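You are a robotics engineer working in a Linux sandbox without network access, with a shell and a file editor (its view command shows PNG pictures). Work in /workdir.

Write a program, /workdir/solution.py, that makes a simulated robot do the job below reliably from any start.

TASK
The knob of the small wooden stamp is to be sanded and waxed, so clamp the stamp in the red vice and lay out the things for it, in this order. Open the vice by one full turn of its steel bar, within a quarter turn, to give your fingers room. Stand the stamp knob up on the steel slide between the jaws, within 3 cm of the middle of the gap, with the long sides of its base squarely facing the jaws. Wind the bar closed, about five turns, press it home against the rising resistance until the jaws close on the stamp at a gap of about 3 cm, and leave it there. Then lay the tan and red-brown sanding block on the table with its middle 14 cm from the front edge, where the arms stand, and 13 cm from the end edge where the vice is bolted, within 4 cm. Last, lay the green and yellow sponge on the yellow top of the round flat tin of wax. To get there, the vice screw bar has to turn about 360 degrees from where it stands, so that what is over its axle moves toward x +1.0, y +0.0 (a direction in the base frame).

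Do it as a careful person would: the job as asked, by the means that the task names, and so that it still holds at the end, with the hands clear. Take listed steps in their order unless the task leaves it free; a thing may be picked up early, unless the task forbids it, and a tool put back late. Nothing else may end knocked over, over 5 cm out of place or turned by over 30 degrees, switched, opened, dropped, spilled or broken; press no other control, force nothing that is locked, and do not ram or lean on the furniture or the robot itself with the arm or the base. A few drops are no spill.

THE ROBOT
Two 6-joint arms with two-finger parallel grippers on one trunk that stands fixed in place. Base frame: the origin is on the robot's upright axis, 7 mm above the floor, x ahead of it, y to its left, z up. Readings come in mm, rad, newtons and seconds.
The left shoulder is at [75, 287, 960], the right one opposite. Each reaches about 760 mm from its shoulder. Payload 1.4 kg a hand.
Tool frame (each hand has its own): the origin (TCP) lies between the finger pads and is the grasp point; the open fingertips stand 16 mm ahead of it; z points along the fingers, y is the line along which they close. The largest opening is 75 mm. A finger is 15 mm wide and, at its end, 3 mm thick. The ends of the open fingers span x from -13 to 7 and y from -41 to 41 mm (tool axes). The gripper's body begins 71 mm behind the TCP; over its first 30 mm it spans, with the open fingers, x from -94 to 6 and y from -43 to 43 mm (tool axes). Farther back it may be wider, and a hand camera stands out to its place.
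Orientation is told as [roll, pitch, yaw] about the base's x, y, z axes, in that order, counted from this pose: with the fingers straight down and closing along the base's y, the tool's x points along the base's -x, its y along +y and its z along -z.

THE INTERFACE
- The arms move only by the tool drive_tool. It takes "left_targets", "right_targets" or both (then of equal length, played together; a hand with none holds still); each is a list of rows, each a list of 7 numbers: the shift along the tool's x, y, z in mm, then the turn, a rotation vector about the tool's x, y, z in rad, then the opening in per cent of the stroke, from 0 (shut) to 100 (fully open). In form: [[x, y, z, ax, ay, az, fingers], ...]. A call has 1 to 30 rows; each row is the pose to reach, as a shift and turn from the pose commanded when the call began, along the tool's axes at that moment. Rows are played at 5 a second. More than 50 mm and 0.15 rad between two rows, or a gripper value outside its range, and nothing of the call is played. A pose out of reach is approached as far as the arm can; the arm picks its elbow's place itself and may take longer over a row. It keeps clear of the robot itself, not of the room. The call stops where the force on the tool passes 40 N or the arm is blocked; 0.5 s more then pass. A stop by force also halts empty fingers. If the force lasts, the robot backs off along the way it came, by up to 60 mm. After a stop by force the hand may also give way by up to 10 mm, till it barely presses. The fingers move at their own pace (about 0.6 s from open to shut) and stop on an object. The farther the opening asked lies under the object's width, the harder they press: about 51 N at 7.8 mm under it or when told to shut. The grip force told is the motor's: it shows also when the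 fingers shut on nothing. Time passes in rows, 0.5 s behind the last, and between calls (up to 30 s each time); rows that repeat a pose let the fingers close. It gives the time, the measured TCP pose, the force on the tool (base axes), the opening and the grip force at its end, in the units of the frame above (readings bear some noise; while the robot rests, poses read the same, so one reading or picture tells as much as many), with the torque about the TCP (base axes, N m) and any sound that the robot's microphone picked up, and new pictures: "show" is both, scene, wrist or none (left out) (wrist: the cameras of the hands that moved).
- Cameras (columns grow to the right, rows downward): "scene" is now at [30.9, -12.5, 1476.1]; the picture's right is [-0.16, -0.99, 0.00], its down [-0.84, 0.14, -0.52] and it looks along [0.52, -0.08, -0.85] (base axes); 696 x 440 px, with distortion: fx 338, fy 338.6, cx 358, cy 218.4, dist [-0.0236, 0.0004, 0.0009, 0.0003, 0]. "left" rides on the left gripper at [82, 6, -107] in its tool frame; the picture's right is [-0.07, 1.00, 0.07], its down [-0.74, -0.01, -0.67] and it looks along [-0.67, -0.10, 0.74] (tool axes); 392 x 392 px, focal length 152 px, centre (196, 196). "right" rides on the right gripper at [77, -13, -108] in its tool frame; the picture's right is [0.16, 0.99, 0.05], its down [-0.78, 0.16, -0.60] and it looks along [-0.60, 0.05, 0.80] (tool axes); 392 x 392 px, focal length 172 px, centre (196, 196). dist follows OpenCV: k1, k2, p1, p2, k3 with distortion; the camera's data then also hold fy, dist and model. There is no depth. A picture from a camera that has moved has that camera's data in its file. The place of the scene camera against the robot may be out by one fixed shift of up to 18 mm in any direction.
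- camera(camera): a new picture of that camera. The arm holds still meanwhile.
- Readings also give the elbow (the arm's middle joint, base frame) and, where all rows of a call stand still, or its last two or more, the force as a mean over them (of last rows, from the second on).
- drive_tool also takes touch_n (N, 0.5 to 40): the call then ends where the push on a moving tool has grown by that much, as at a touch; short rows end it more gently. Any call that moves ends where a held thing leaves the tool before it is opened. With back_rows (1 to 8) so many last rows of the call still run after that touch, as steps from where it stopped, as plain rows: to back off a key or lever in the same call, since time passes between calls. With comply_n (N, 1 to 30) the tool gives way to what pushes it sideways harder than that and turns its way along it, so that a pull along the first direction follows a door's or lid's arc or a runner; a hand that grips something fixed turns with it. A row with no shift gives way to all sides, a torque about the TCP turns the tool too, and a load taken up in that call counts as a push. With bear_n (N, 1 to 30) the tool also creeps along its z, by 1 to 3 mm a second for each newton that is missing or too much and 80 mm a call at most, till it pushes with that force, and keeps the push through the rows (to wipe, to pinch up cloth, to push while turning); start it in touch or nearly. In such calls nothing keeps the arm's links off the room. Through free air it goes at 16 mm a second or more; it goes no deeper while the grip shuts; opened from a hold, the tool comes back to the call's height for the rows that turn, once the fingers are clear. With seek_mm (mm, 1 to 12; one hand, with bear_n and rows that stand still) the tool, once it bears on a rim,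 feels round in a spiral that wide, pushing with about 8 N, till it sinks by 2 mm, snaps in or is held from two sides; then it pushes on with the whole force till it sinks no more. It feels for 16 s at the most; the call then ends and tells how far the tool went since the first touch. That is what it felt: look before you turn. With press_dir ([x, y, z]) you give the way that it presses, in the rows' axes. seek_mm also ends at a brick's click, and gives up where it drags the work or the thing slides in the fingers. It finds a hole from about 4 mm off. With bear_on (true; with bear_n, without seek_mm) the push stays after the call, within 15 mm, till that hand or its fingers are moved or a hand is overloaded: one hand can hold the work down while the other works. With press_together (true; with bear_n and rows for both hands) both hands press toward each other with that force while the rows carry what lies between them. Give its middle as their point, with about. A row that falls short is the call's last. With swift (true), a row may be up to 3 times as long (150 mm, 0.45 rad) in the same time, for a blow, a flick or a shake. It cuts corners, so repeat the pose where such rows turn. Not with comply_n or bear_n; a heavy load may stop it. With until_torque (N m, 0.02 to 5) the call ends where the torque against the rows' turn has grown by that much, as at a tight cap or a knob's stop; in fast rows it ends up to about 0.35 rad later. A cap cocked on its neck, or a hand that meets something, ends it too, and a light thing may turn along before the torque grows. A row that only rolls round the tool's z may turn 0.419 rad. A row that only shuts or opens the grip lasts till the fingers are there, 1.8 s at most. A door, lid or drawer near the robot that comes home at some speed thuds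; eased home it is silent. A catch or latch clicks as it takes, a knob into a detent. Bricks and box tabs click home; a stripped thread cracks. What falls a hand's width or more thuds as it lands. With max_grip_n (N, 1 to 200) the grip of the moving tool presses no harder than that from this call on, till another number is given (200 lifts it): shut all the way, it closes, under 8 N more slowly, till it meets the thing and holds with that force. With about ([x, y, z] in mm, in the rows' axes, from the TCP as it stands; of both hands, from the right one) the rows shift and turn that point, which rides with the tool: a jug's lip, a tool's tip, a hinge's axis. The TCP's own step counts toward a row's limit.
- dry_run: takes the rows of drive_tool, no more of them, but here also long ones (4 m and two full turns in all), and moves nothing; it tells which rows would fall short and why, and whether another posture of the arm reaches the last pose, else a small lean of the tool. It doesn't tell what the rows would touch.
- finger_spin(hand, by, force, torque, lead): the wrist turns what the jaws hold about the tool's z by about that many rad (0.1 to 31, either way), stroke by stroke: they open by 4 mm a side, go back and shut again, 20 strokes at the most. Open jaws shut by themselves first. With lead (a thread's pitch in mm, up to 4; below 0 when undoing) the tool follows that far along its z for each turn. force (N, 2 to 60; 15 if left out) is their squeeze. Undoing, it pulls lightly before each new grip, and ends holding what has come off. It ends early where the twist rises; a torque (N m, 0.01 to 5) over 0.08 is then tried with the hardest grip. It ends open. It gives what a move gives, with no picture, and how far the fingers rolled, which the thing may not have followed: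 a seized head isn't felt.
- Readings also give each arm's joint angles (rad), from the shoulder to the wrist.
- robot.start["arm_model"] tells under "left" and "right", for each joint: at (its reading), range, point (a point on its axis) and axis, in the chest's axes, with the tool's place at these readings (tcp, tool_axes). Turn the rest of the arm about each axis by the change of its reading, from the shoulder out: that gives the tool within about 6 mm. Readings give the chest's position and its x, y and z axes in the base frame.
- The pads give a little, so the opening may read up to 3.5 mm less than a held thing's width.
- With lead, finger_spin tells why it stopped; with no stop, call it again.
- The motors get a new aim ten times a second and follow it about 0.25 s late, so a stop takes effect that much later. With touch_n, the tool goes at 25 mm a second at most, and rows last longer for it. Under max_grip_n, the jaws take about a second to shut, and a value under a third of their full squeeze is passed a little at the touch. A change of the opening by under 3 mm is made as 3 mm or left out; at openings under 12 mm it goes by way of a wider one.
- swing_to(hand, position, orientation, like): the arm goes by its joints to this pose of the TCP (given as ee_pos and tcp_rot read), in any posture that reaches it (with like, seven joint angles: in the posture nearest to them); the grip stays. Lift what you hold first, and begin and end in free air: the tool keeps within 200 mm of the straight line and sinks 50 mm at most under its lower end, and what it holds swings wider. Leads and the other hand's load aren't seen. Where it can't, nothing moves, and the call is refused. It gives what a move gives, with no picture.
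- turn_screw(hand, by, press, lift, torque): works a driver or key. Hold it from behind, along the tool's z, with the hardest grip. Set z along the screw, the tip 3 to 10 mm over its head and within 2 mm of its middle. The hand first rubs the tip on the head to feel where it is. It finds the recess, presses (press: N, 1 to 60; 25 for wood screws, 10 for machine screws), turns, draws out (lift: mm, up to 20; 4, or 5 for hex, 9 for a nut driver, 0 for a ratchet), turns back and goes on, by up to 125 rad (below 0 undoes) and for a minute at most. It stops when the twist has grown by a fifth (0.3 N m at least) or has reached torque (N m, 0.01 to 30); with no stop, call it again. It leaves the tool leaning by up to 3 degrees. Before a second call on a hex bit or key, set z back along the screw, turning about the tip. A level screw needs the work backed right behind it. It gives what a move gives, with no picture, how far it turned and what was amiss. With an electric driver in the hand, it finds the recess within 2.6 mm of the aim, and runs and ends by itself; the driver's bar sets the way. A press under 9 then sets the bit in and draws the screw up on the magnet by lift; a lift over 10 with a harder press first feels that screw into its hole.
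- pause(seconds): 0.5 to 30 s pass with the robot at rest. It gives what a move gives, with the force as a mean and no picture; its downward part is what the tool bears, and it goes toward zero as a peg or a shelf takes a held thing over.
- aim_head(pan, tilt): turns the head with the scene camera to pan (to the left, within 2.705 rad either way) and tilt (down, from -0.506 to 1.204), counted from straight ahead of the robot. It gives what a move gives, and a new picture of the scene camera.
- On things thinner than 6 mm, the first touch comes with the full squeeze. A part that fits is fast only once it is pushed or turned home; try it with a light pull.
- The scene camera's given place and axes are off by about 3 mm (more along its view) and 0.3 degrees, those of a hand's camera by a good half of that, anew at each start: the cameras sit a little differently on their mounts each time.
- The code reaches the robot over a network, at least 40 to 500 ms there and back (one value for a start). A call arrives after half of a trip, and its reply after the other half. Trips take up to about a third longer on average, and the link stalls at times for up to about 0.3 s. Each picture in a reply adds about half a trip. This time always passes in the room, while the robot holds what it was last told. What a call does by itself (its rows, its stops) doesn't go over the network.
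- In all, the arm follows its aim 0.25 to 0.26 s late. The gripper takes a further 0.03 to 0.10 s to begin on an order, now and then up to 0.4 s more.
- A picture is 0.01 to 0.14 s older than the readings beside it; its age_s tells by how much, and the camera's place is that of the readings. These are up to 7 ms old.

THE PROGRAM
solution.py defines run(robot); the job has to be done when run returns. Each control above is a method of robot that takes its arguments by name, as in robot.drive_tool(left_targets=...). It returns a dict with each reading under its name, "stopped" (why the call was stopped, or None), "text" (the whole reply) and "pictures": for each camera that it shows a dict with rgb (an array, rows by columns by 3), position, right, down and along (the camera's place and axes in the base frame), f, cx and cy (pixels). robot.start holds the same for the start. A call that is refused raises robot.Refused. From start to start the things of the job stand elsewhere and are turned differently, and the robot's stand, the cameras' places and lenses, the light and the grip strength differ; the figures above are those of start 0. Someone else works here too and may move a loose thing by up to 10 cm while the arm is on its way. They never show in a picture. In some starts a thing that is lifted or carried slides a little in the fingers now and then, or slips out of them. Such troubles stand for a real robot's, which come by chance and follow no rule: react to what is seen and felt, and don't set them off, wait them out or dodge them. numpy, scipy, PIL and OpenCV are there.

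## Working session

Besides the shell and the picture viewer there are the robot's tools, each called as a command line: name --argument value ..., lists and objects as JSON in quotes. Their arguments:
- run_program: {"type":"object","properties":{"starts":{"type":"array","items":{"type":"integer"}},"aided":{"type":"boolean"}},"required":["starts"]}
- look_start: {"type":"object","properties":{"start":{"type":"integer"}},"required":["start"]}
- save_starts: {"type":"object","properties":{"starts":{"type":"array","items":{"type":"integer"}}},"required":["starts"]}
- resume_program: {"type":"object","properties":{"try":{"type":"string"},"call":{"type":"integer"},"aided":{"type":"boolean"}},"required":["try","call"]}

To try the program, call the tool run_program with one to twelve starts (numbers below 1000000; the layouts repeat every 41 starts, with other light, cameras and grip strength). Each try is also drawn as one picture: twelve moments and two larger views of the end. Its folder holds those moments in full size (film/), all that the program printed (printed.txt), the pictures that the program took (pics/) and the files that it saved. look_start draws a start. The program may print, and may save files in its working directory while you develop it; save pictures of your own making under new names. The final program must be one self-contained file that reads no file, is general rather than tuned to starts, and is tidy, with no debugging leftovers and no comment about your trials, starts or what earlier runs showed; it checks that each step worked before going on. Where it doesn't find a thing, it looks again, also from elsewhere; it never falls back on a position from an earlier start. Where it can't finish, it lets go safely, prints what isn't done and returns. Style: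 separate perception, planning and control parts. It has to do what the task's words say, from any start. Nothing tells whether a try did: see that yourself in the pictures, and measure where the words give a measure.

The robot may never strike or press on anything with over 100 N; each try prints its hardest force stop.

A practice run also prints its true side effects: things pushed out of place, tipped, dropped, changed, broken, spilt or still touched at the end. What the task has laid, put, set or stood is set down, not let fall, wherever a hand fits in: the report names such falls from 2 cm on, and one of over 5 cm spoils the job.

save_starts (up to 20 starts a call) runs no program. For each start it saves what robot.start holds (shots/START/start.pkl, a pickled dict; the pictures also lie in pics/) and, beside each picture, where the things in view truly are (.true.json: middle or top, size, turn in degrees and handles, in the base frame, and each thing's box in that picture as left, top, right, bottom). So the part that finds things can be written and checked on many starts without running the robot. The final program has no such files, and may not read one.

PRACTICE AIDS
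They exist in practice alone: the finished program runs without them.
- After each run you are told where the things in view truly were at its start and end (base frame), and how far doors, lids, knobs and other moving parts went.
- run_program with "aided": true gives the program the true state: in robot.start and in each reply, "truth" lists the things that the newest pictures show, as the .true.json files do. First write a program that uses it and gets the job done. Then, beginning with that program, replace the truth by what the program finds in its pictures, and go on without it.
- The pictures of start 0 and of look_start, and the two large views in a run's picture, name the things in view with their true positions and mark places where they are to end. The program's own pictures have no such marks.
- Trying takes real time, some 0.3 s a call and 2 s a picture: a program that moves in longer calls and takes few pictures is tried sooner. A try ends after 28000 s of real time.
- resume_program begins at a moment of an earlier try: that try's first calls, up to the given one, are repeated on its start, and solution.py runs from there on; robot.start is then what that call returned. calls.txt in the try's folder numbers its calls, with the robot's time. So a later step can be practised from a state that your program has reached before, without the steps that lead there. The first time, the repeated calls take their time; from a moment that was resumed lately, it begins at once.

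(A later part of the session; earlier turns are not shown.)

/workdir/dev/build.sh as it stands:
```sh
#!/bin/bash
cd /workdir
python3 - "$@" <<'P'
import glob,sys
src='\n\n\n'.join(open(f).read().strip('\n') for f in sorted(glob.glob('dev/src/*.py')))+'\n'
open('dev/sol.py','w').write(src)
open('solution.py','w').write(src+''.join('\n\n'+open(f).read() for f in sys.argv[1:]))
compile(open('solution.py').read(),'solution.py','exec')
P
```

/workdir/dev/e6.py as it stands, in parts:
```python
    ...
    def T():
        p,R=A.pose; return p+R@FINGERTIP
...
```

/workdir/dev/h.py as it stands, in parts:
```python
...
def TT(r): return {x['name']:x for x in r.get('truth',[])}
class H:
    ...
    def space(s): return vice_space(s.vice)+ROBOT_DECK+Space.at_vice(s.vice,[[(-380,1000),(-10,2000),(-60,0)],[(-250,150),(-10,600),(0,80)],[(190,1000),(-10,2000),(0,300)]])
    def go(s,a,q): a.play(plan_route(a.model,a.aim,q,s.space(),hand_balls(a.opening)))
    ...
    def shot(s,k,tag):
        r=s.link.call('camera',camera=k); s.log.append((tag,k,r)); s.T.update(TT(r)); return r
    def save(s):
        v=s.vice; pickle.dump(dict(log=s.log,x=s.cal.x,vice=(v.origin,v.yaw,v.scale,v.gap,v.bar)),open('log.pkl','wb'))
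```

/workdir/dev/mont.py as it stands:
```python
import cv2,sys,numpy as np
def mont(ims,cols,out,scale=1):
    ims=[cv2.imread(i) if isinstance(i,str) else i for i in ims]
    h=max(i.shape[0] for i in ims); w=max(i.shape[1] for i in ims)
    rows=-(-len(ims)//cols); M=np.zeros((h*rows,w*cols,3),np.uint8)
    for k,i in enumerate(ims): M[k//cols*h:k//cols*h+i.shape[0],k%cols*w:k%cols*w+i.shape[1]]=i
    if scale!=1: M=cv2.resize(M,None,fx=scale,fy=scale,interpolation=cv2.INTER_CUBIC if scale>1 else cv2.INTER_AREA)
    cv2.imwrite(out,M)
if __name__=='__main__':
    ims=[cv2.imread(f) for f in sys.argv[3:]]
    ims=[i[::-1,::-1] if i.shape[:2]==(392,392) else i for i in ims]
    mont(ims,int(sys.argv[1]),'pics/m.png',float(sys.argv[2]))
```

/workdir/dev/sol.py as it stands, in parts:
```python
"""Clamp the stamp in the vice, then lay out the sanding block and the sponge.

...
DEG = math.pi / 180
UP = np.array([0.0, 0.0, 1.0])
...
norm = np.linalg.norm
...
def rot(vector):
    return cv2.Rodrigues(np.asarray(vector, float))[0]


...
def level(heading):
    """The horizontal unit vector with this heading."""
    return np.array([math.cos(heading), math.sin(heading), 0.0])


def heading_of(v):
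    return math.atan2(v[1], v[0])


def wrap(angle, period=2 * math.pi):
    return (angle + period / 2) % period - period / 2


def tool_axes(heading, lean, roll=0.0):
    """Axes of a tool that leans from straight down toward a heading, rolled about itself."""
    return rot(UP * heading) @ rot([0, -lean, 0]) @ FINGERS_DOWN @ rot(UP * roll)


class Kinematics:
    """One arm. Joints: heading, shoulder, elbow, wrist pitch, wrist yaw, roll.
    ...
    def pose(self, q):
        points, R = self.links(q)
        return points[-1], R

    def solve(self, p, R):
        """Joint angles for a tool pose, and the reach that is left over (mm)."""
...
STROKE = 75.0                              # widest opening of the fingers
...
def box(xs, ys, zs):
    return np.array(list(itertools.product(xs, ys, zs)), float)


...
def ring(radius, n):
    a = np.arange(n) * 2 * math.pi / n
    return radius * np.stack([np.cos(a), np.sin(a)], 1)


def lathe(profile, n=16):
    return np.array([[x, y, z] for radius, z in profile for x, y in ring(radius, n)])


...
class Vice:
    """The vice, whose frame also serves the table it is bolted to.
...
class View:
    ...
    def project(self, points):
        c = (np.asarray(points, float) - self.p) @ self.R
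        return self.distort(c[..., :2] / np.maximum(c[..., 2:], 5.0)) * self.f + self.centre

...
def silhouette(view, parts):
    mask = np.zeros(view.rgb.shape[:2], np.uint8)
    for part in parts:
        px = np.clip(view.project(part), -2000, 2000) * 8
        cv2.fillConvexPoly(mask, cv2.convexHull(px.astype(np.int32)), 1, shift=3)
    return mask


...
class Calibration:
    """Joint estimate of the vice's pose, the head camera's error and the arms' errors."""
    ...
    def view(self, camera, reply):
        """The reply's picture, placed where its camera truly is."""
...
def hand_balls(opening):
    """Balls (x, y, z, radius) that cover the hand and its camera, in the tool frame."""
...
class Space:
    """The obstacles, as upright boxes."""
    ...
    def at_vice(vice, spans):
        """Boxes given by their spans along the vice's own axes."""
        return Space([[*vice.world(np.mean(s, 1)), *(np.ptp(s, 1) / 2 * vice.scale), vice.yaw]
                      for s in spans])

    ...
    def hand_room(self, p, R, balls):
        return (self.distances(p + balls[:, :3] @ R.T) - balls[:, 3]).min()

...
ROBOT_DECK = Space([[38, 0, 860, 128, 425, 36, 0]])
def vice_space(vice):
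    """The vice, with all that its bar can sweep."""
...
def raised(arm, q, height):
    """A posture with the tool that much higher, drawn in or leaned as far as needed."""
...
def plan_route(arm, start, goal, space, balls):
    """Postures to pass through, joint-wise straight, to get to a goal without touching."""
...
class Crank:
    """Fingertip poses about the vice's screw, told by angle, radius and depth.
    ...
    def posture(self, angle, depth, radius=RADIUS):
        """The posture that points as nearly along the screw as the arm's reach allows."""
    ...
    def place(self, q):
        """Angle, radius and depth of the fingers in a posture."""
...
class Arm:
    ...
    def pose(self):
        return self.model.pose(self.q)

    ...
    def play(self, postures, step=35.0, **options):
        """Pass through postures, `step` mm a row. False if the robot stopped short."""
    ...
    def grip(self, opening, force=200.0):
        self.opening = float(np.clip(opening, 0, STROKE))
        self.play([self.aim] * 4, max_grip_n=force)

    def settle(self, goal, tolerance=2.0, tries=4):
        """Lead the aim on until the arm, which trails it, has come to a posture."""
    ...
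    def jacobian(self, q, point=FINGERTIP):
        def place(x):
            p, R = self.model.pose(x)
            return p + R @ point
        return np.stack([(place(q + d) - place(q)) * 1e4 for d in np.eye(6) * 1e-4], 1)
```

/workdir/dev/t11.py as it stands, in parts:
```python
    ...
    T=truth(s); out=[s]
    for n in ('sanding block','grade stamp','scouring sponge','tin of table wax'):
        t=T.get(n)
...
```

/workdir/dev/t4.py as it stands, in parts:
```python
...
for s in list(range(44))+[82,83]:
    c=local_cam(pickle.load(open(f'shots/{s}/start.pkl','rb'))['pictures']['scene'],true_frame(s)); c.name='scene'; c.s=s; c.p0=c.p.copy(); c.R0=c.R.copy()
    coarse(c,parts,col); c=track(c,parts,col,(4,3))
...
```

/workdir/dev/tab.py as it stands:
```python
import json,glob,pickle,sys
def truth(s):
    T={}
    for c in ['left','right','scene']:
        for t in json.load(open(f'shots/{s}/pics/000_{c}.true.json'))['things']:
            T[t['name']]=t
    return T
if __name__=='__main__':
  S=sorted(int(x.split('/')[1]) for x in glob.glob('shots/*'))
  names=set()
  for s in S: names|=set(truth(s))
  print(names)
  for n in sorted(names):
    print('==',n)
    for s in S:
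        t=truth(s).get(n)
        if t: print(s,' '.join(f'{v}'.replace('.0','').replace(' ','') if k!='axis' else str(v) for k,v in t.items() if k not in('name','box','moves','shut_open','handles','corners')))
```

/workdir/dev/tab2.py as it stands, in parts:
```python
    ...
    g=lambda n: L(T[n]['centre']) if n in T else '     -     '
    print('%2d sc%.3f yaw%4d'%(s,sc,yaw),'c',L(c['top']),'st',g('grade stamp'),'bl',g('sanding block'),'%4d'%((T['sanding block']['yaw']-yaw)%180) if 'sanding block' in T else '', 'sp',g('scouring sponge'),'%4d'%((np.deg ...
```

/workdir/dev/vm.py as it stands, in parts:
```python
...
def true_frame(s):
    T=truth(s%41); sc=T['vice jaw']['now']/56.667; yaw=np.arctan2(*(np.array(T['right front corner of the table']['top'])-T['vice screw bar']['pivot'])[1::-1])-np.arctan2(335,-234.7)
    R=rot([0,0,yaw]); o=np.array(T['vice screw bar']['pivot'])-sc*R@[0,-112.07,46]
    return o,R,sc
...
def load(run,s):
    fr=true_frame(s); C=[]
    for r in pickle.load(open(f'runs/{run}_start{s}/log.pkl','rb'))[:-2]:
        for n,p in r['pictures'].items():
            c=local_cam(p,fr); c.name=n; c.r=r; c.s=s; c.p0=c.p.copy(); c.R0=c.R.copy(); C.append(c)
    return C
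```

View /workdir/pics/m.png

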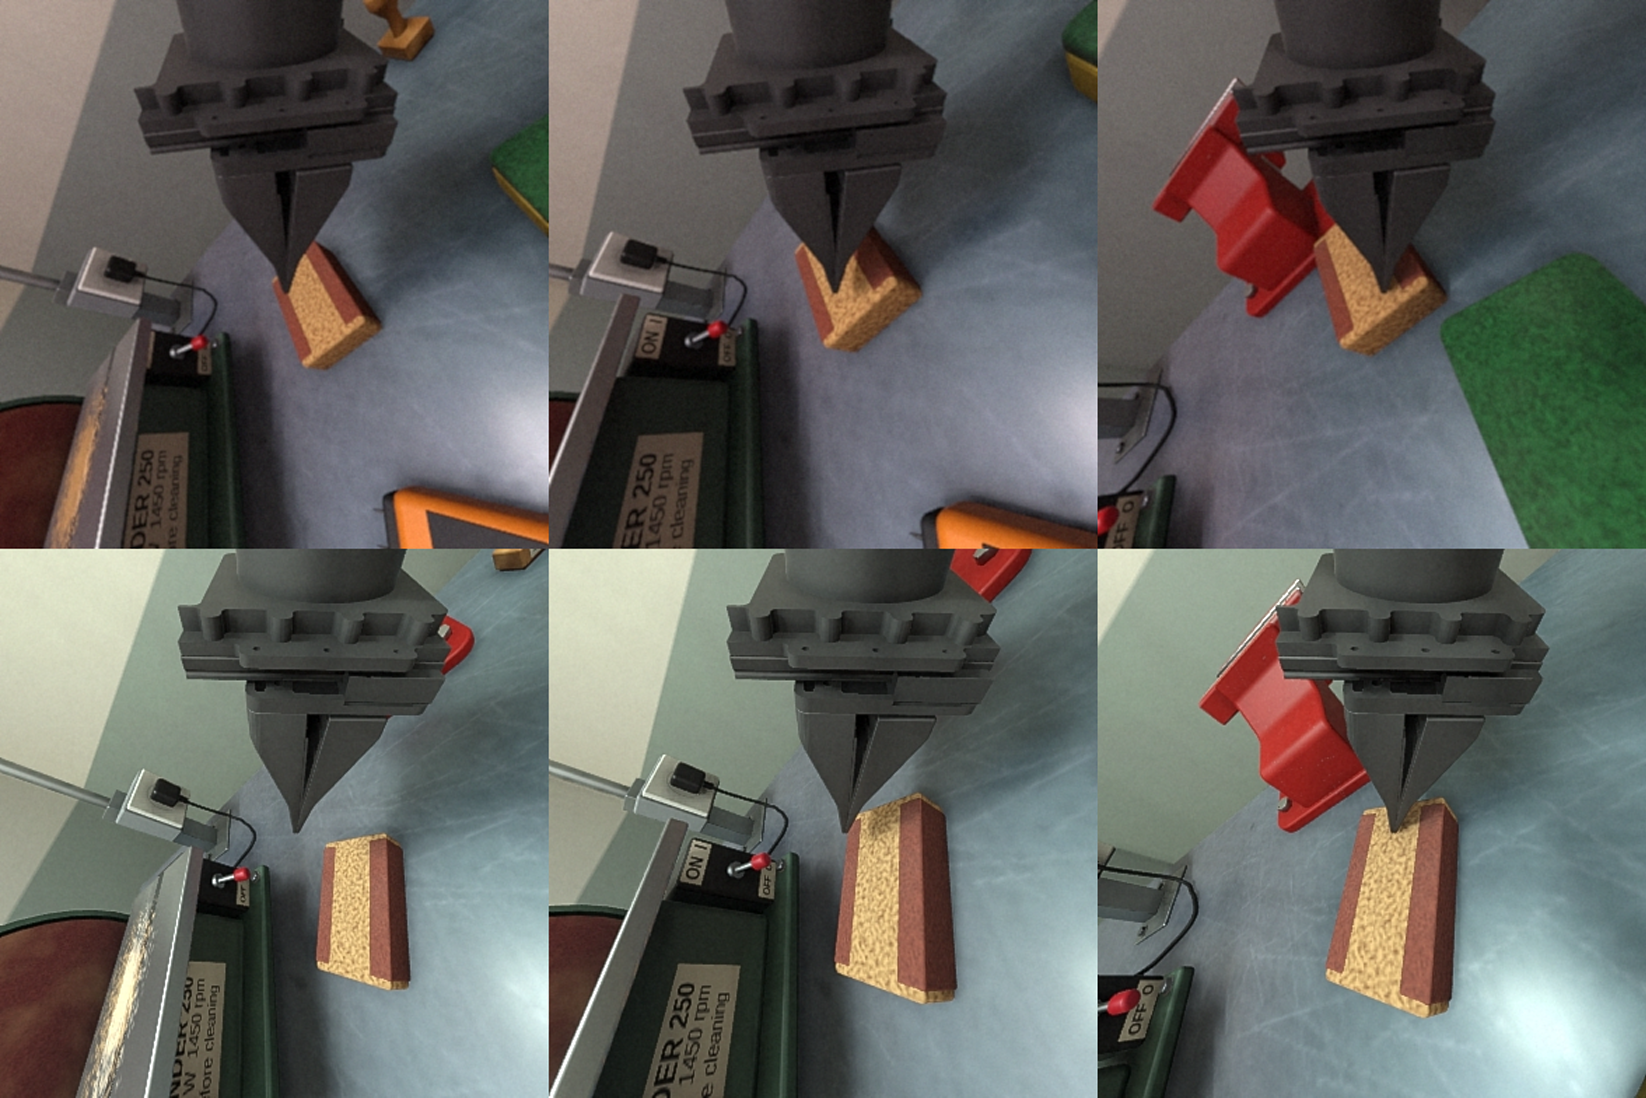

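View /workdir/runs/011_start19/film.png

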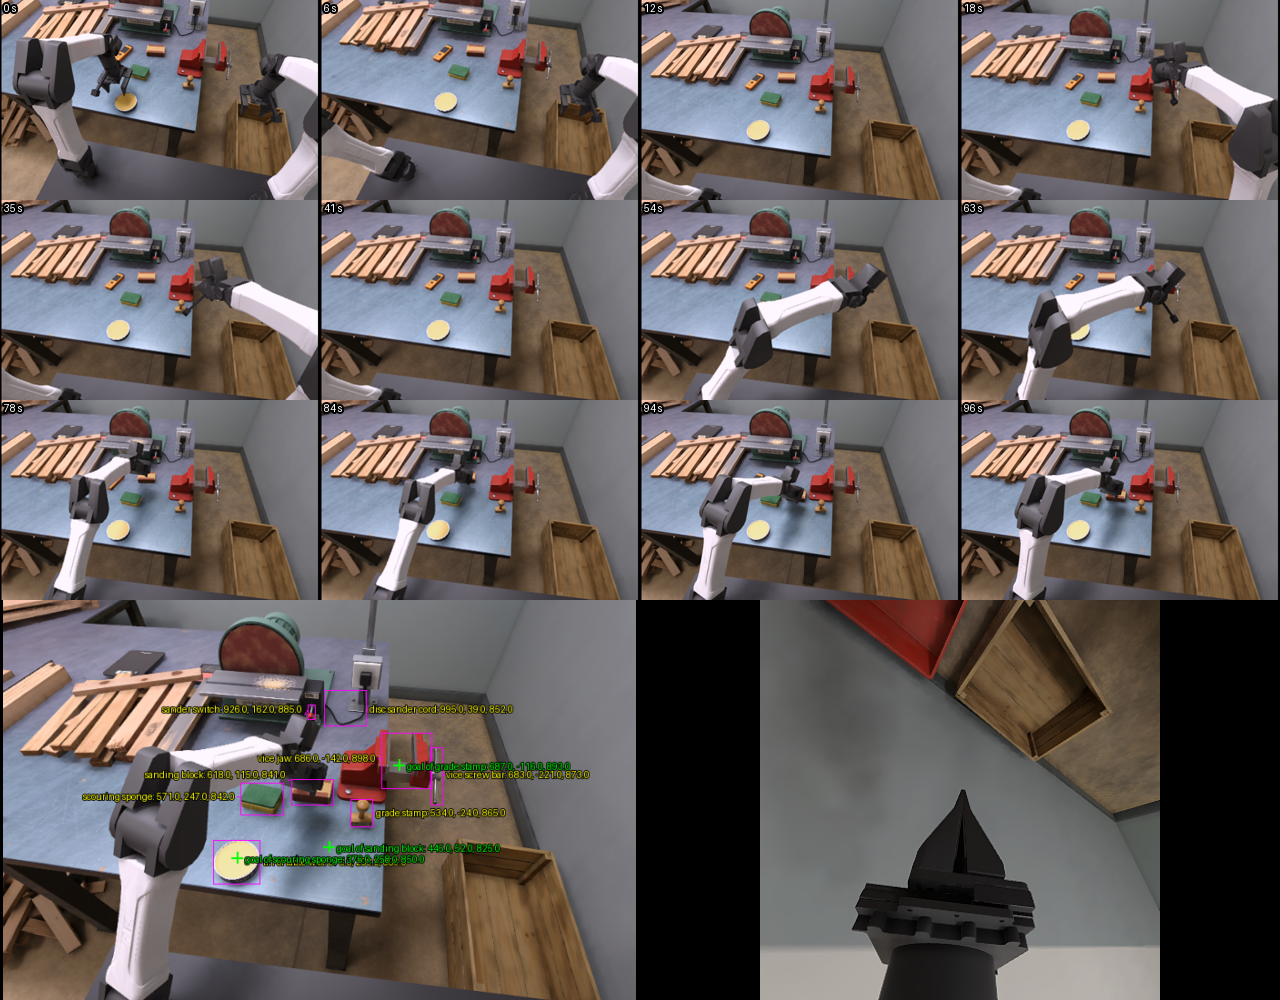

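```bash
cd /workdir && cat > dev/t12.py <<'E'
from sol import *
from tab import truth
from mont import mont
import pickle
np.set_printoptions(suppress=True,precision=2,linewidth=200)
ims={k:[] for k in 'sbpt'}
for s in range(44):
    r=pickle.load(open(f'shots/{s}/start.pkl','rb')); T=truth(s)
    cal=Calibration({k:Kinematics(k) for k in('left','right')}); v=cal.view('scene',r); cov=silhouette(v,v.blockers)
    for k,n in zip('sbpt',('grade stamp','sanding block','scouring sponge','moisture meter')):
        if n not in T: continue
        x,y=v.project(T[n]['centre']).round().astype(int)
        if 32<x<660 and 32<y<400 and not cov[y,x]:
            im=cv2.resize(v.rgb[y-32:y+32,x-32:x+32,::-1].astype(np.uint8),None,fx=2.2,fy=2.2,interpolation=cv2.INTER_CUBIC); cv2.putText(im,str(s),(2,12),0,.45,(255,255,255)); ims[k].append(im)
mont(sum(ims.values(),[]),13,'pics/m.png')
E
python3 dev/t12.py
```

```text
(no output)
```

View /workdir/pics/m.png

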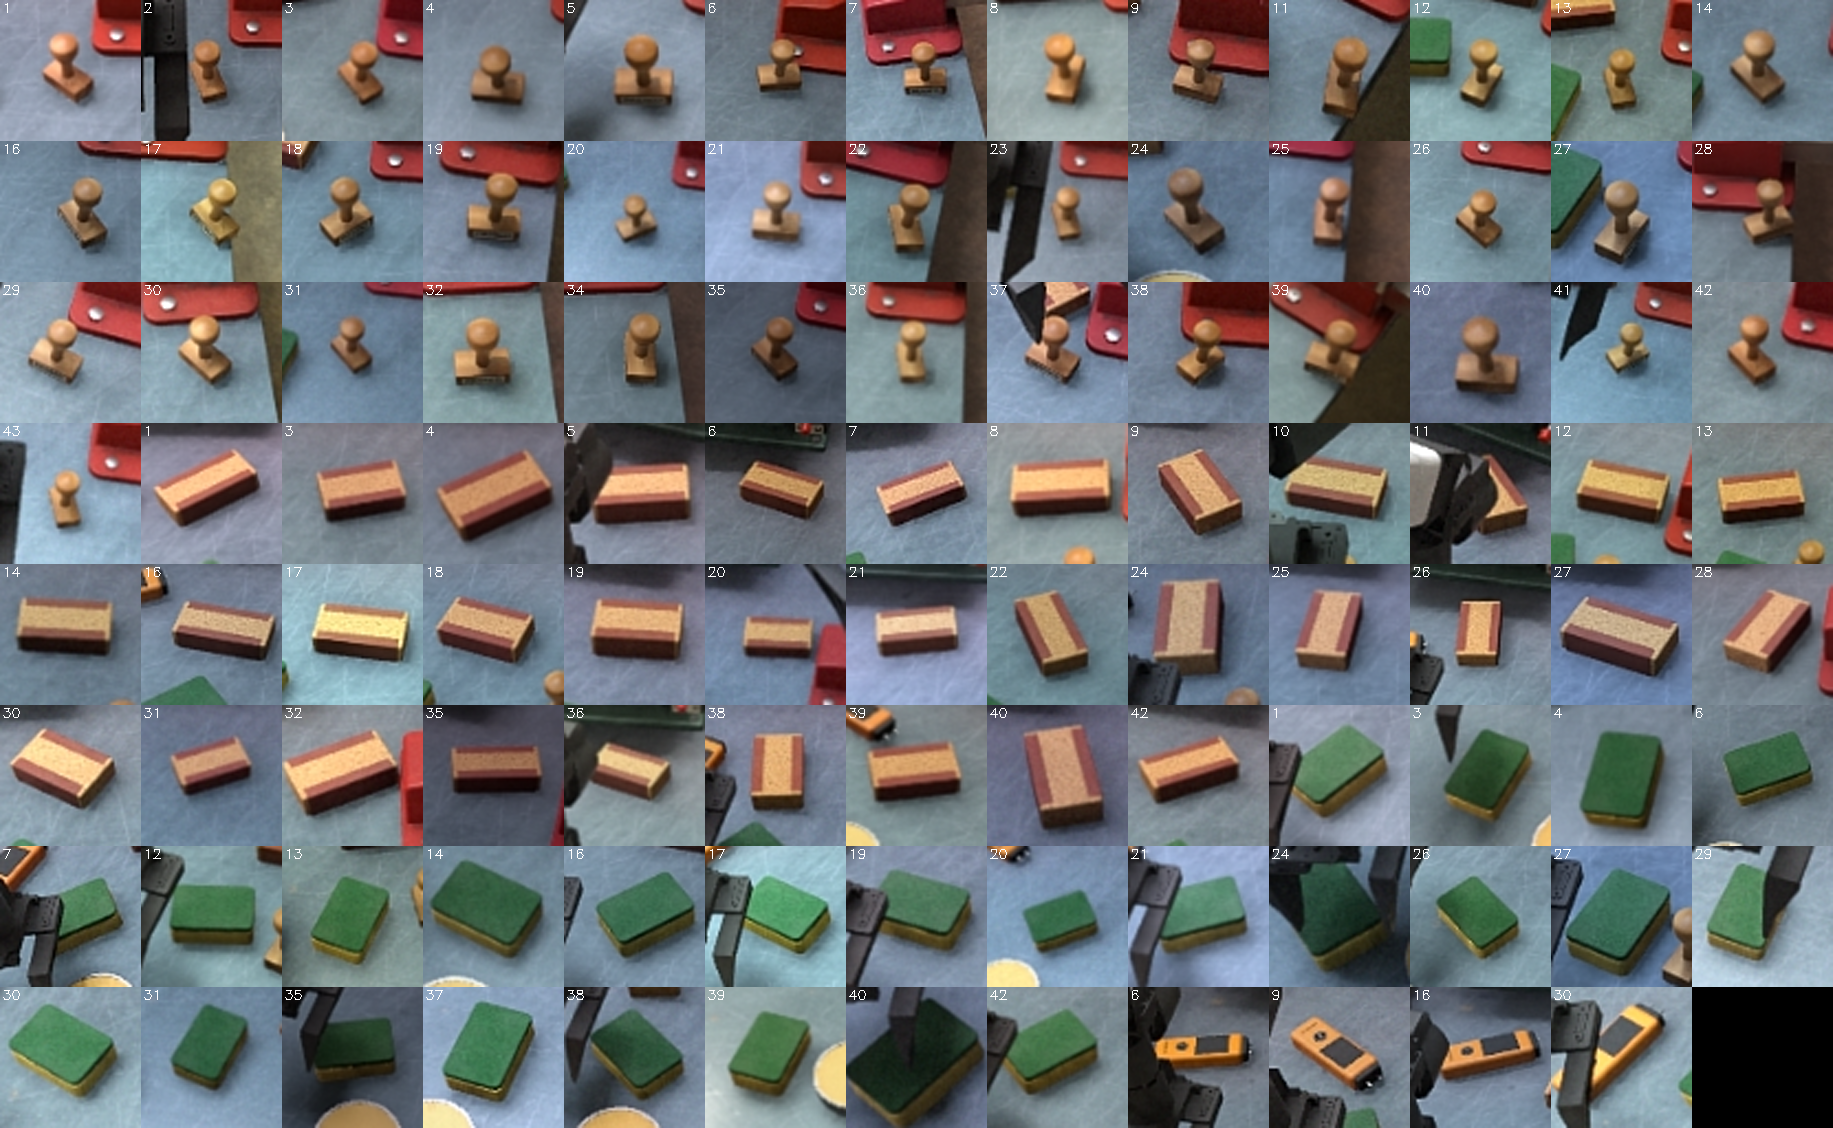

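```bash
cd /workdir && cat > dev/src/22_things.py <<'E'
def slab(length, width, zs, corner):
    """A box with rounded upright edges."""
    return np.array([[sx * (length / 2 - corner + x), sy * (width / 2 - corner + y), z]
                     for sx in (-1, 1) for sy in (-1, 1) for x, y in ring(corner, 8)[:3]
                     for z in zs])


@dataclass(eq=False)
class Thing:
    """A loose thing: the middle of its foot, its axes (x along its length) and its size."""

    p: np.ndarray
    R: np.ndarray
    size: np.ndarray

    NAME, NOMINAL, SHAPE = "", (1, 1, 1), ()
    TOPPLED = ()        # turns from upright in which it can also rest

    @property
    def yaw(self):
        return heading_of(self.R[:, 0 if abs(self.R[2, 0]) < 0.7 else 2])

    @property
    def tilt(self):
        return math.acos(min(1.0, self.R[2, 2]))

    @property
    def middle(self):
        return self.p + self.R[:, 2] * self.size[2] / 2

    def world(self, nominal):
        return self.p + np.asarray(nominal) * self.size / self.NOMINAL @ self.R.T

    def parts(self):
        return [self.world(part) for part in self.SHAPE]

    def resting(self, spot, R):
        """The same thing turned so, with its middle over a spot on which it rests."""
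        moved = replace(self, p=np.zeros(3), R=R)
        moved.p = spot - [*moved.middle[:2], np.vstack(moved.parts())[:, 2].min()]
        return moved

    def bounds(self, corners=None):
        """An upright box round it, or round some of it: middle, half sizes and yaw."""
        axes = rot(UP * self.yaw)
        local = (np.vstack(self.parts()) if corners is None else corners) @ axes
        return np.r_[axes @ (local.max(0) + local.min(0)) / 2, np.ptp(local, axis=0) / 2, self.yaw]


class Stamp(Thing):
    NAME, NOMINAL = "stamp", (52, 30, 76)
    SHAPE = (slab(52, 30, (3, 20), 2), lathe([(7, 20), (7, 48)], 10),
             lathe([(8, 44), (12, 52), (14.5, 60), (15, 65), (13, 71), (8, 75), (3, 76)], 14),
             slab(48, 26, (0, 3), 2))
    TOPPLED = (rot([math.pi / 2, 0, 0]), rot([0, 103 * DEG, 0]))
    KNOB = (0, 0, 63.5)


class Block(Thing):
    NAME, NOMINAL = "sanding block", (110, 62, 30)
    SHAPE = (slab(110, 62, (0, 30), 4),)
    TOPPLED = (rot([math.pi, 0, 0]), rot([math.pi / 2, 0, 0]))


class Sponge(Thing):
    NAME, NOMINAL = "sponge", (90, 60, 32)
    SHAPE = (slab(90, 60, (0, 32), 8),)
    TOPPLED = Block.TOPPLED


class Tin(Thing):
    NAME, NOMINAL = "tin", (96, 96, 21)
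    SHAPE = (lathe([(44, 20.5), (44, 21)], 32), lathe([(48, 0), (48, 20.5)], 24))
E
cat > dev/src/54_grasps.py <<'E'
# ======================================================================================
# Planning: grasping, moving and dragging things
# ======================================================================================

@dataclass
class Grasp:
    """A tool pose in a thing's own frame."""

    p: np.ndarray
    R: np.ndarray
    width: float = 0.0
    cost: float = 0.0

    @classmethod
    def between(cls, thing, p, R, width=0.0, cost=0.0):
        return cls((p - thing.p) @ thing.R, thing.R.T @ R, width, cost)

    def tool(self, thing):
        return thing.p + thing.R @ self.p, thing.R @ self.R

    def carried(self, thing, p, R):
        """The thing, where it is when the tool has this pose."""
        axes = R @ self.R.T
        return replace(thing, p=p - axes @ self.p, R=axes)

    def balls(self, thing):
        """Cover the hand with the thing in it."""
        held = self.carried(thing, np.zeros(3), np.eye(3))
        corners = np.vstack([part[::1 + len(part) // 16] for part in held.parts()])
        return np.vstack([hand_balls(self.width), np.c_[corners, np.ones(len(corners))]])


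def knob_grasps(stamp):
    """Pinches across the stamp's knob, with the fingers side by side at one height."""
    knob = stamp.world(Stamp.KNOB)
    upright = stamp.tilt < 45 * DEG
    headings = np.arange(0, 360, 6) * DEG if upright else heading_of(stamp.R[:, 2]) + np.r_[0, math.pi]
    leans = (0, 15, 30, 42, 52, 60, 66, 72) if upright else range(-60, 61, 10)
    for heading, lean in itertools.product(headings, np.array(leans) * DEG):
        R = tool_axes(heading, lean)
        if R[:, 2] @ stamp.R[:, 2] < 0.2:
            p = knob - R @ [-2, 0, 3 if upright else 8]
            yield Grasp.between(stamp, p, R, stamp.size[1], (abs(lean) / (60 * DEG)) ** 3)


def side_grasps(thing):
    """Pinches across the width of a box-like thing, reaching well down its sides."""
    *middle, half_length, half_width, half_height, yaw = thing.bounds()
    tilts = (0, -10 * DEG, 10 * DEG) if isinstance(thing, Sponge) else (0,)
    for heading, lean, tilt, nearer in itertools.product(
            (yaw, yaw + math.pi), np.arange(-20, 51, 10) * DEG, tilts, (0, 0.25, 0.5)):
        R = rot(level(heading) * tilt) @ tool_axes(heading, lean)
        tips = box((-13, 7), (-half_width, half_width), (16,)) @ R.T
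        p = middle - level(heading) * nearer * half_length - R @ [-3, 0, 6]
        p[2] = middle[2] + half_height - min(2 * half_height - 6, 26) - tips[:, 2].min()
        cost = ((lean - 10 * DEG) / (40 * DEG)) ** 2 + 4 * nearer ** 2 + 4 * abs(tilt)
        yield Grasp.between(thing, p, R, 2 * half_width, cost)


def space_of(things):
    return Space([thing.bounds(part) for thing in things for part in thing.parts()])


def approach_opening(grasp):
    return min(STROKE, grasp.width + 30)


def release_opening(grasp):
    return min(STROKE, grasp.width + 10)


def effort(arm, p, R, space, balls):
    """How awkward a tool pose is, for reach and for room; infinite if it won't do."""
    q, spare = arm.solve(p, R)
    margin = min((q - arm.LOW).min(), (arm.HIGH - q).min())
    if spare < 7 or margin < 0.06:
        return math.inf
    room = space.hand_room(p, R, balls)
    if room < 2:
        return math.inf
    return (12 / spare) ** 2 + (0.12 / margin) ** 2 + 4 / room + 0.2 * q[4] ** 2 + 0.1 * q[5] ** 2


@dataclass
class Transfer:
    """A way to take a thing to a goal."""

    arm: Kinematics
    grasp: Grasp
    goal: Thing
    cost: float


def plan_release(arm, grasp, goals, space, limit=math.inf):
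    """The best of some (cost, goal) for a thing held by this grasp; None if none will do."""
    best, balls = None, hand_balls(release_opening(grasp))
    for cost, goal in goals:
        if cost < limit:
            cost += effort(arm, *grasp.tool(goal), space, balls)
            if cost < limit:
                best, limit = Transfer(arm, grasp, goal, cost), cost
    return best


def plan_picks(arms, thing, space):
    """All ways to take hold of a thing, as (cost, arm, grasp), the best first."""
    grasps = list(knob_grasps(thing) if isinstance(thing, Stamp) else side_grasps(thing))
    balls = hand_balls(approach_opening(grasps[0]))
    picks = [(grasp.cost + effort(arm, *grasp.tool(thing), space, balls), arm, grasp)
             for arm in arms for grasp in grasps]
    return sorted((pick for pick in picks if pick[0] < math.inf), key=lambda pick: pick[0])


def plan_transfer(arms, thing, goals, space):
    """The best way to take a thing to one of the goals; None if there is none."""
    best, limit = None, math.inf
    for cost, arm, grasp in plan_picks(arms, thing, space):
        found = plan_release(arm, grasp, goals, space, limit - cost)
        if found:
            limit = cost + found.cost
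            best = replace(found, cost=limit)
    return best


def stamp_goals(stamp, vice):
    """On the slide, squarely; leaning back a little till it is let go, if reach demands it."""
    goals = []
    for turn, (lean, nearer) in itertools.product((0, math.pi), ((0, 0), (0, 5), (4, 5), (8, 5))):
        R = vice.axes @ rot([0, -lean * DEG, 0]) @ rot(UP * turn)
        foot = vice.world([-nearer, -vice.gap / 2, vice.SLIDE_TOP + 0.37 * lean])
        goals.append((0.1 * nearer + 0.3 * lean, replace(stamp, p=foot, R=R)))
    return goals
E
cat > dev/t13.py <<'E'
from sol import *
from tab import truth
from vm import true_frame
import time
np.set_printoptions(suppress=True,precision=1,linewidth=200)
def things_of(T):
    out={}
    for n,K in (('grade stamp',Stamp),('sanding block',Block),('tin of table wax',Tin),('moisture meter',Block)):
        t=T.get(n)
        if t: out[K if n[0]!='m' else 'meter']=K(np.array([*t['centre'][:2],t['foot_top_z'][0]]),rot(UP*t['yaw']*DEG),np.array(t['size']))
    t=T.get('scouring sponge')
    if t:
        c=np.array(t['corners']); a,b=(c[0]-c[3])[:2],(c[1]-c[0])[:2]
        if norm(a)<norm(b): a,b=b,a
        out[Sponge]=Sponge(np.array([*t['centre'][:2],2*t['centre'][2]-t['top_z']-2]),rot(UP*heading_of(a)),np.array([norm(a),norm(b),2*(t['top_z']-t['centre'][2])+2]))
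    return out
def world(s):
    o,R,sc=true_frame(s); vice=Vice(o,heading_of(R[:,0]),sc,62.7); return vice,things_of(truth(s%41))
if __name__=='__main__':
  arms=[Kinematics('left'),Kinematics('right')]
  for s in range(41):
    vice,th=world(s); sp=vice_space(vice)+ROBOT_DECK+Space.at_vice(vice,[[(-380,1000),(-8,2000),(-60,0)]])+space_of([t for k,t in th.items() if k!=Stamp])
    t0=time.time(); t=plan_transfer(arms,th[Stamp],stamp_goals(th[Stamp],vice),sp)
    print(s,'%.1fs'%(time.time()-t0),t and (t.arm.side,round(t.cost,1),round(math.acos(-t.grasp.R[2,2])/DEG),round(t.goal.tilt/DEG),[round(t.arm.solve(*t.grasp.tool(x))[1]) for x in (th[Stamp],t.goal)]),th[Sponge].size/vice.scale,th[Stamp].size/vice.scale,th[Block].size/vice.scale)
E
dev/build.sh; python3 dev/t13.py
```

```text
0 0.2s ('right', np.float64(1.7), 42, 0, [87, 38]) [89.7 59.6 31.8] [51.9 29.7 76.3] [105.9  61.4  28.6]
1 0.1s ('right', np.float64(3.1), 60, 0, [62, 18]) [90.5 59.4 32.4] [52.4 30.5 76.2] [115.2  58.1  29.5]
2 0.1s ('right', np.float64(1.6), 42, 0, [113, 49]) [89.9 59.9 33.8] [51.8 29.6 76.1] [103.6  61.3  28.5]
3 0.2s ('right', np.float64(1.4), 30, 0, [65, 29]) [89.1 60.3 32.9] [52.4 29.8 76. ] [101.6  60.6  29.8]
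4 0.2s ('right', np.float64(0.9), 15, 0, [254, 173]) [89.8 60.1 33.6] [52.5 30.4 75.6] [115.4  64.   31.5]
5 0.2s ('left', np.float64(2.4), 52, 0, [165, 27]) [88.6 59.6 32.6] [51.8 29.7 75.7] [109.3  63.3  31.6]
6 0.2s ('right', np.float64(2.1), 42, 0, [90, 29]) [89.1 59.7 33.3] [52.  30.4 76.5] [111.8  58.8  30.4]
7 0.1s ('right', np.float64(2.5), 52, 0, [115, 27]) [89.8 59.3 34.3] [52.4 29.5 76.2] [110.5  59.   29.5]
8 0.2s ('right', np.float64(1.7), 52, 0, [99, 37]) [90.2 60.4 34.2] [52.2 30.4 75.9] [111.1  58.9  29.4]
9 0.1s ('right', np.float64(3.1), 52, 0, [93, 16]) [89.6 60.  32.9] [52.2 30.  76.4] [109.3  63.8  30.9]
10 0.2s ('right', np.float64(1.6), 42, 0, [71, 51]) [90.2 60.5 33.5] [52.3 30.3 76.3] [117.1  63.8  28.2]
11 0.2s ('left', np.float64(1.7), 52, 0, [252, 40]) [89.6 59.5 32.2] [52.1 30.3 75.8] [116.6  62.5  30.3]
12 0.2s ('right', np.float64(3.2), 60, 0, [78, 31]) [89.4 59.5 34.6] [52.  29.8 76. ] [105.8  62.5  28.9]
13 0.2s ('right', np.float64(2.0), 52, 0, [85, 38]) [89.9 59.9 32.9] [52.4 29.8 76. ] [108.8  57.5  29.8]
14 0.2s ('right', np.float64(1.3), 30, 0, [34, 39]) [89.9 59.9 33.2] [51.8 30.3 76.2] [102.6  57.6  28.3]
15 0.2s ('right', np.float64(1.8), 42, 0, [52, 56]) [89.7 60.  33.2] [51.9 30.1 75.8] [110.   62.3  28. ]
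16 0.2s ('right', np.float64(2.4), 60, 0, [185, 35]) [88.8 60.6 32.3] [52.3 30.4 76.1] [118.8  58.   27.6]
17 0.2s ('right', np.float64(1.8), 52, 0, [227, 55]) [89.5 59.9 32.5] [51.7 29.7 75.6] [112.   61.3  28.7]
18 0.1s ('right', np.float64(7.0), 60, 8, [10, 21]) [89.2 60.1 31.4] [52.1 30.4 75.6] [103.1  59.9  28.5]
19 0.2s ('right', np.float64(3.1), 60, 0, [34, 40]) [89.9 60.8 32.3] [52.3 30.4 76.1] [102.7  66.6  31.4]
20 0.1s ('right', np.float64(0.8), 15, 0, [216, 141]) [89.6 60.  33.2] [51.8 30.  75.6] [105.7  60.1  28. ]
21 0.1s ('right', np.float64(3.0), 60, 0, [29, 35]) [89.6 60.5 32.6] [51.8 29.7 75.7] [104.5  59.4  29.7]
22 0.2s ('right', np.float64(4.0), 60, 0, [145, 13]) [89.5 59.8 32.9] [52.3 30.  75.6] [113.3  58.1  29.1]
23 0.2s ('right', np.float64(1.8), 42, 0, [122, 25]) [90.3 60.  33.3] [52.  30.2 75.9] [110.2  64.5  29.1]
24 0.1s ('right', np.float64(2.6), 60, 0, [36, 52]) [90.2 59.9 32.4] [52.4 30.5 76.2] [103.8  59.   30.5]
25 0.2s ('right', np.float64(3.0), 60, 0, [177, 23]) [89.  59.6 32.5] [51.7 29.7 75.6] [116.8  64.1  28.7]
26 0.2s ('right', np.float64(1.6), 42, 0, [112, 55]) [89.  60.6 32.7] [52.2 29.7 75.7] [108.4  59.3  27.6]
27 0.2s ('right', np.float64(5.3), 60, 4, [33, 15]) [89.3 59.9 32.7] [51.9 29.8 75.9] [114.3  63.4  27.9]
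28 0.1s ('right', np.float64(7.0), 66, 8, [20, 32]) [90.1 60.  32.7] [52.  29.8 76. ] [112.6  65.4  30.8]
29 0.2s ('right', np.float64(2.3), 42, 0, [79, 41]) [90.  60.  33.1] [51.7 30.  76.5] [111.7  57.9  29. ]
30 0.2s ('right', np.float64(1.7), 42, 0, [126, 62]) [89.5 60.4 32.7] [52.1 29.6 75.6] [103.1  66.4  27.6]
31 0.2s ('right', np.float64(1.1), 15, 0, [189, 68]) [90.1 59.2 34.7] [52.1 29.6 75.6] [105.2  63.3  29.6]
32 0.2s ('right', np.float64(2.2), 52, 0, [99, 44]) [89.6 59.9 33. ] [52.5 30.1 75.8] [109.8  63.2  30.1]
33 0.2s ('right', np.float64(1.1), 30, 0, [111, 31]) [88.9 59.9 31.7] [51.8 29.6 76.1] [101.5  60.3  29.6]
34 0.2s ('right', np.float64(1.6), 42, 0, [197, 41]) [89.6 60.4 33.3] [52.1 30.2 76. ] [113.5  64.6  30.2]
35 0.2s ('right', np.float64(1.8), 42, 0, [104, 23]) [89.3 59.5 32.8] [52.  29.9 76.1] [115.6  57.8  29.9]
36 0.2s ('right', np.float64(6.7), 66, 8, [105, 16]) [89.6 59.7 33.3] [52.  30.4 76.5] [105.9  60.8  30.4]
37 0.1s ('right', np.float64(0.9), 15, 0, [223, 165]) [90.1 59.9 33.8] [51.8 29.6 76.1] [102.6  58.1  30.7]
38 0.1s ('right', np.float64(2.1), 52, 0, [90, 22]) [89.9 60.4 32.9] [52.2 30.  76.4] [104.4  62.9  30.9]
39 0.1s ('right', np.float64(0.9), 30, 0, [153, 103]) [90.1 60.4 33.3] [51.9 30.3 76.3] [108.6  66.6  29.4]
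40 0.1s ('right', np.float64(2.0), 52, 0, [57, 29]) [89.7 59.6 34.3] [52.5 29.6 76.3] [108.8  61.1  31.5]
```

```bash
cd /workdir
cat > dev/e7.py <<'E'
def run(robot):
    h=H(robot)
    try: test(h)
    finally: h.save()
def test(h):
    vice=h.vice; link=h.link; cal=h.cal
    A=h.arms['right']; K=Crank(A.model,vice)
    def now(): return TT(link.reply).get('vice screw bar',{}).get('now',0)
    herr=(vice.hub-h.T['vice screw bar']['centre'])*[1,1,0]
    def stamp_state(tag):
        t=TT(link.reply).get('grade stamp')
        print(tag,t and (vice.local(np.array(t['centre'])+herr),round(wrap(t['yaw']-vice.yaw/DEG,180)),t['tilt'],round((t['foot_top_z'][0]-h.T['sanding block']['foot_top_z'][0])/vice.scale)),'gap %.1f'%(now()/60))
    def stroke(sense,turn,verbose,limit=25):
        spoke=wrap(vice.bar-sense*20*DEG,np.pi)+sense*20*DEG
        turn=min(turn,122*DEG-sense*spoke)
        a0=spoke-sense*33*DEG; a1=spoke+sense*(turn-17*DEG); g0=vice.gap
        an=K.place(A.q)[0]
        A.play([K.posture(x,K.CLEAR) for x in np.linspace(an,a0,5)[1:]]); A.settle(K.posture(a0,K.CLEAR),4)
        lead=A.aim-A.q
        A.play([K.posture(a0,K.DEPTH)+lead],step=15); stalled=False
        for i in range(60):
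            an,rad,dep=K.place(A.q); lead=A.aim-A.q
            J=A.jacobian(A.q); F=np.linalg.lstsq(J.T/A.STIFFNESS[:,None],lead,rcond=None)[0]
            if verbose: print('  %4.0f r%3.0f d%3.0f bar %6.1f'%(an/DEG,rad,dep,now()),'lead',lead/DEG,'Ftrv',np.array([F@vice.spoke(an+sense*np.pi/2),F@vice.spoke(an),F@vice.axes[:,1]]),np.array(link.reply['right_wrist_force'])@vice.axes,link.reply.get('sound',''))
            left=sense*(a1-an)
            if left<5*DEG: break
            if norm(F)>limit: stalled=True; break
            an+=sense*min(left,18*DEG)
            vice.gap=g0+sense*max(0,sense*(an-spoke))*6/2/np.pi
            if not A.play([K.posture(an,K.DEPTH)+lead],step=12): stalled=True; break
        if stalled: h.shot('right','press'); h.shot('scene','press'); print(link.reply['text'])
        an=K.place(A.q)[0]; turn=sense*(an-spoke)+20*DEG
        vice.gap=g0+sense*turn*6/2/np.pi; vice.bar+=sense*turn
        A.play([K.posture(an-sense*12*DEG,K.DEPTH),K.posture(an-sense*12*DEG,K.CLEAR)],step=20)
        print('after',now(),round(wrap(now()-vice.bar/DEG,180)),end=' '); stamp_state('')
        return stalled
    h.go(A,K.posture(-50*DEG,-60)); b0=vice.bar
    while b0+2*np.pi-vice.bar>0.3: stroke(1,b0+2*np.pi-vice.bar,0)
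    A.play([K.posture(K.place(A.q)[0],-60)])
    t=h.T['grade stamp']; st=Stamp(np.array([*t['centre'][:2],vice.table_z])+herr,rot(UP*t['yaw']*DEG),np.array(Stamp.NOMINAL)*vice.scale)
    sp=vice_space(vice)+ROBOT_DECK+Space.at_vice(vice,[[(-380,1000),(-8,2000),(-60,0)]])
    tr=plan_transfer([A.model],st,stamp_goals(st,vice),sp); g=tr.grasp; M=A.model
    def post(th,up): 
        p,R=g.tool(th); q,spare=M.solve(p+up*UP,R); return q if spare>5 else raised(M,M.solve(p,R)[0],up)
    def move(q,n=1,tol=2):
        for x in np.linspace(A.q,q,n+1)[1:]: A.play([x+np.clip(A.aim-A.q,-.04,.04)],step=12)
        return A.settle(q,tol)
    h.go(A,post(st,70)); A.grip(60); h.shot('right','stamp')
    print('hover',move(post(st,32))); h.shot('right','stamp')
    print('down',move(post(st,0),2)); h.shot('right','stamp'); stamp_state('pre'); A.grip(0,30); A.play([A.aim]*3); print(A.width); stamp_state('gripped'); h.shot('right','held')
    A.play([post(st,45)],step=12); stamp_state('lifted'); h.shot('right','held')
    A.play(plan_route(M,A.aim,post(tr.goal,90),sp,g.balls(st)),step=20); A.settle(post(tr.goal,90)); stamp_state('gate'); h.shot('right','held'); h.shot('scene','held')
    print(move(post(tr.goal,18),3)); stamp_state('over');  h.shot('right','held')
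    for up in (8,0,-5):
        A.play([post(tr.goal,up)+np.clip(A.aim-A.q,-.04,.04)],step=8); stamp_state('low %s'%((A.pose[0]-g.tool(tr.goal)[0])@vice.axes))
    h.shot('right','held')
    A.grip(40); stamp_state('open'); h.shot('right','placed')
    move(post(tr.goal,45),3,8); stamp_state('away'); h.shot('right','placed')
    h.go(A,K.posture(60*DEG,-60)); h.shot('scene','placed')
    for i in range(16):
        if stroke(-1,4,now()<2080): break
        if i%2: h.shot('scene','wind')
    h.shot('scene','closed'); stamp_state('end')
    h.go(A,post(tr.goal,50)); h.shot('right','closed')
E
dev/build.sh dev/h.py dev/e7.py
```

```text
(no output)
```

run_program --starts '[0]' --aided true

```text
start 0: the program ran to its end; ended at 192 s after 125 calls; force stops 0; side effects: none; picture: runs/012_start0/film.png
truly, at the start (base frame, mm): vice screw bar middle [629.0, -172.0, 773.0], turned to 3400.0 degrees (shut 0.0, open 200.0); grade stamp middle [474.0, 54.0, 765.0], turned -44.0 degrees; vice jaw middle [627.0, -101.0, 795.0], slid to 53.5 (shut 0.0, open 76.0); sanding block middle [598.0, 148.0, 743.0], turned 102.0 degrees; right front corner of the table top [397.0, 154.0, 729.0], turned -88.0 degrees; scouring sponge middle [482.0, 204.0, 745.0]; tin of table wax middle [319.0, 289.0, 739.0], turned -86.0 degrees
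truly, at the end (base frame, mm): vice screw bar middle [630.0, -177.0, 773.0], turned to 3751.0 degrees (shut 0.0, open 200.0); grade stamp middle [627.0, -77.0, 824.0], turned 1.0 degrees; vice jaw middle [627.0, -107.0, 795.0], slid to 59.0 (shut 0.0, open 76.0); sanding block middle [598.0, 148.0, 743.0], turned 102.0 degrees; right front corner of the table top [397.0, 154.0, 729.0], turned -88.0 degrees; scouring sponge middle [482.0, 204.0, 745.0]; tin of table wax middle [319.0, 289.0, 739.0], turned -86.0 degrees; disc sander plug middle [922.0, 38.0, 858.0], turned -88.0 degrees; disc sander cord middle [893.0, 79.0, 754.0]; sander switch middle [825.0, 186.0, 783.0], turned to -22.0 degrees (shut -22.0, open 22.0)
truly, parts that move: vice screw bar turns from 0 (shut) to 200 (open) degrees: 3400 at the start, 3400 to 3751 on the way, 3751 at the end; vice jaw slides from 0 (shut) to 76 (open) mm: 53.5 at the start, 53.5 to 59 on the way, 59 at the end; sander switch turns from -22 (shut) to 22 (open) degrees: -22 at the start, -22 to -22 on the way, -22 at the end; sanding disc turns from 0 (shut) to 360 (open) degrees: 0 at the start, 0 to 0 on the way, 0 at the end
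bar -22 2.0 gap 56.7 hub err [-2.  -4.8 -1.5]
after 3530.5 -13  (array([-158.4,  113.7,   39.6]), -45, 0, 0) gap 58.8
after 3709.2 -13  (array([-158.4,  113.7,   39.6]), -45, 0, 0) gap 61.8
after 3751.0 -9  (array([-158.4,  113.7,   39.6]), -45, 0, 0) gap 62.5
hover 0.42726954568019143
down 1.9190860270770451
pre (array([-158.4,  113.7,   39.6]), -45, 0, 0) gap 62.5
26.6
gripped (array([-159.5,  112.7,   40.6]), -45, 2, 0) gap 62.5
lifted (array([-161.6,  109.6,   76.6]), -45, 1, 37) gap 62.5
gate (array([ -2. , -30.6, 200.3]), 0, 2, 160) gap 62.5
1.046188005716496
over (array([  1.2, -29.6, 123.1]), 0, 2, 82) gap 62.5
low [ 0.7  0.9 10.3] (array([  1.2, -29.6, 115.7]), 0, 2, 76) gap 62.5
low [-0.3  0.9  2.1] (array([  0.2, -29.5, 107.3]), 0, 2, 67) gap 62.5
low [ 0.5 -0.1 -1.7] (array([  0.2, -29.5, 102. ]), 0, 2, 62) gap 62.5
open (array([  0.2, -28.5, 102. ]), 0, 0, 62) gap 62.5
away (array([  0.2, -28.5, 102. ]), 0, 0, 62) gap 62.5
taken
after 3751.0 -13  (array([  0.2, -28.5, 102. ]), 0, 0, 62) gap 62.5
end (array([  0.2, -28.5, 102. ]), 0, 0, 62) gap 62.5
```

```bash
cd /workdir && tail -30 runs/012_start0/calls.txt | cut -c1-150; python3 dev/mont.py 5 0.95 $(ls runs/012_start0/pics/*right.png | tail -12)
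```

```text
96 157.6 s drive_tool
97 158.4 s drive_tool
98 158.6 s camera
99 159.8 s drive_tool
100 161.1 s drive_tool
101 161.9 s drive_tool
102 162.2 s camera
103 164.0 s drive_tool
104 164.1 s camera
105 165.3 s drive_tool
106 166.6 s drive_tool
107 167.9 s drive_tool
108 168.0 s camera
109 172.9 s drive_tool
110 173.1 s camera
111 174.7 s drive_tool
112 175.5 s drive_tool
113 177.0 s drive_tool
114 178.1 s drive_tool
115 179.2 s drive_tool
116 180.3 s drive_tool
117 181.3 s drive_tool
118 182.4 s drive_tool
119 183.5 s drive_tool
120 183.7 s camera
121 183.9 s camera
122 186.5 s drive_tool
123 186.7 s camera
124 191.3 s drive_tool
125 191.5 s camera
```

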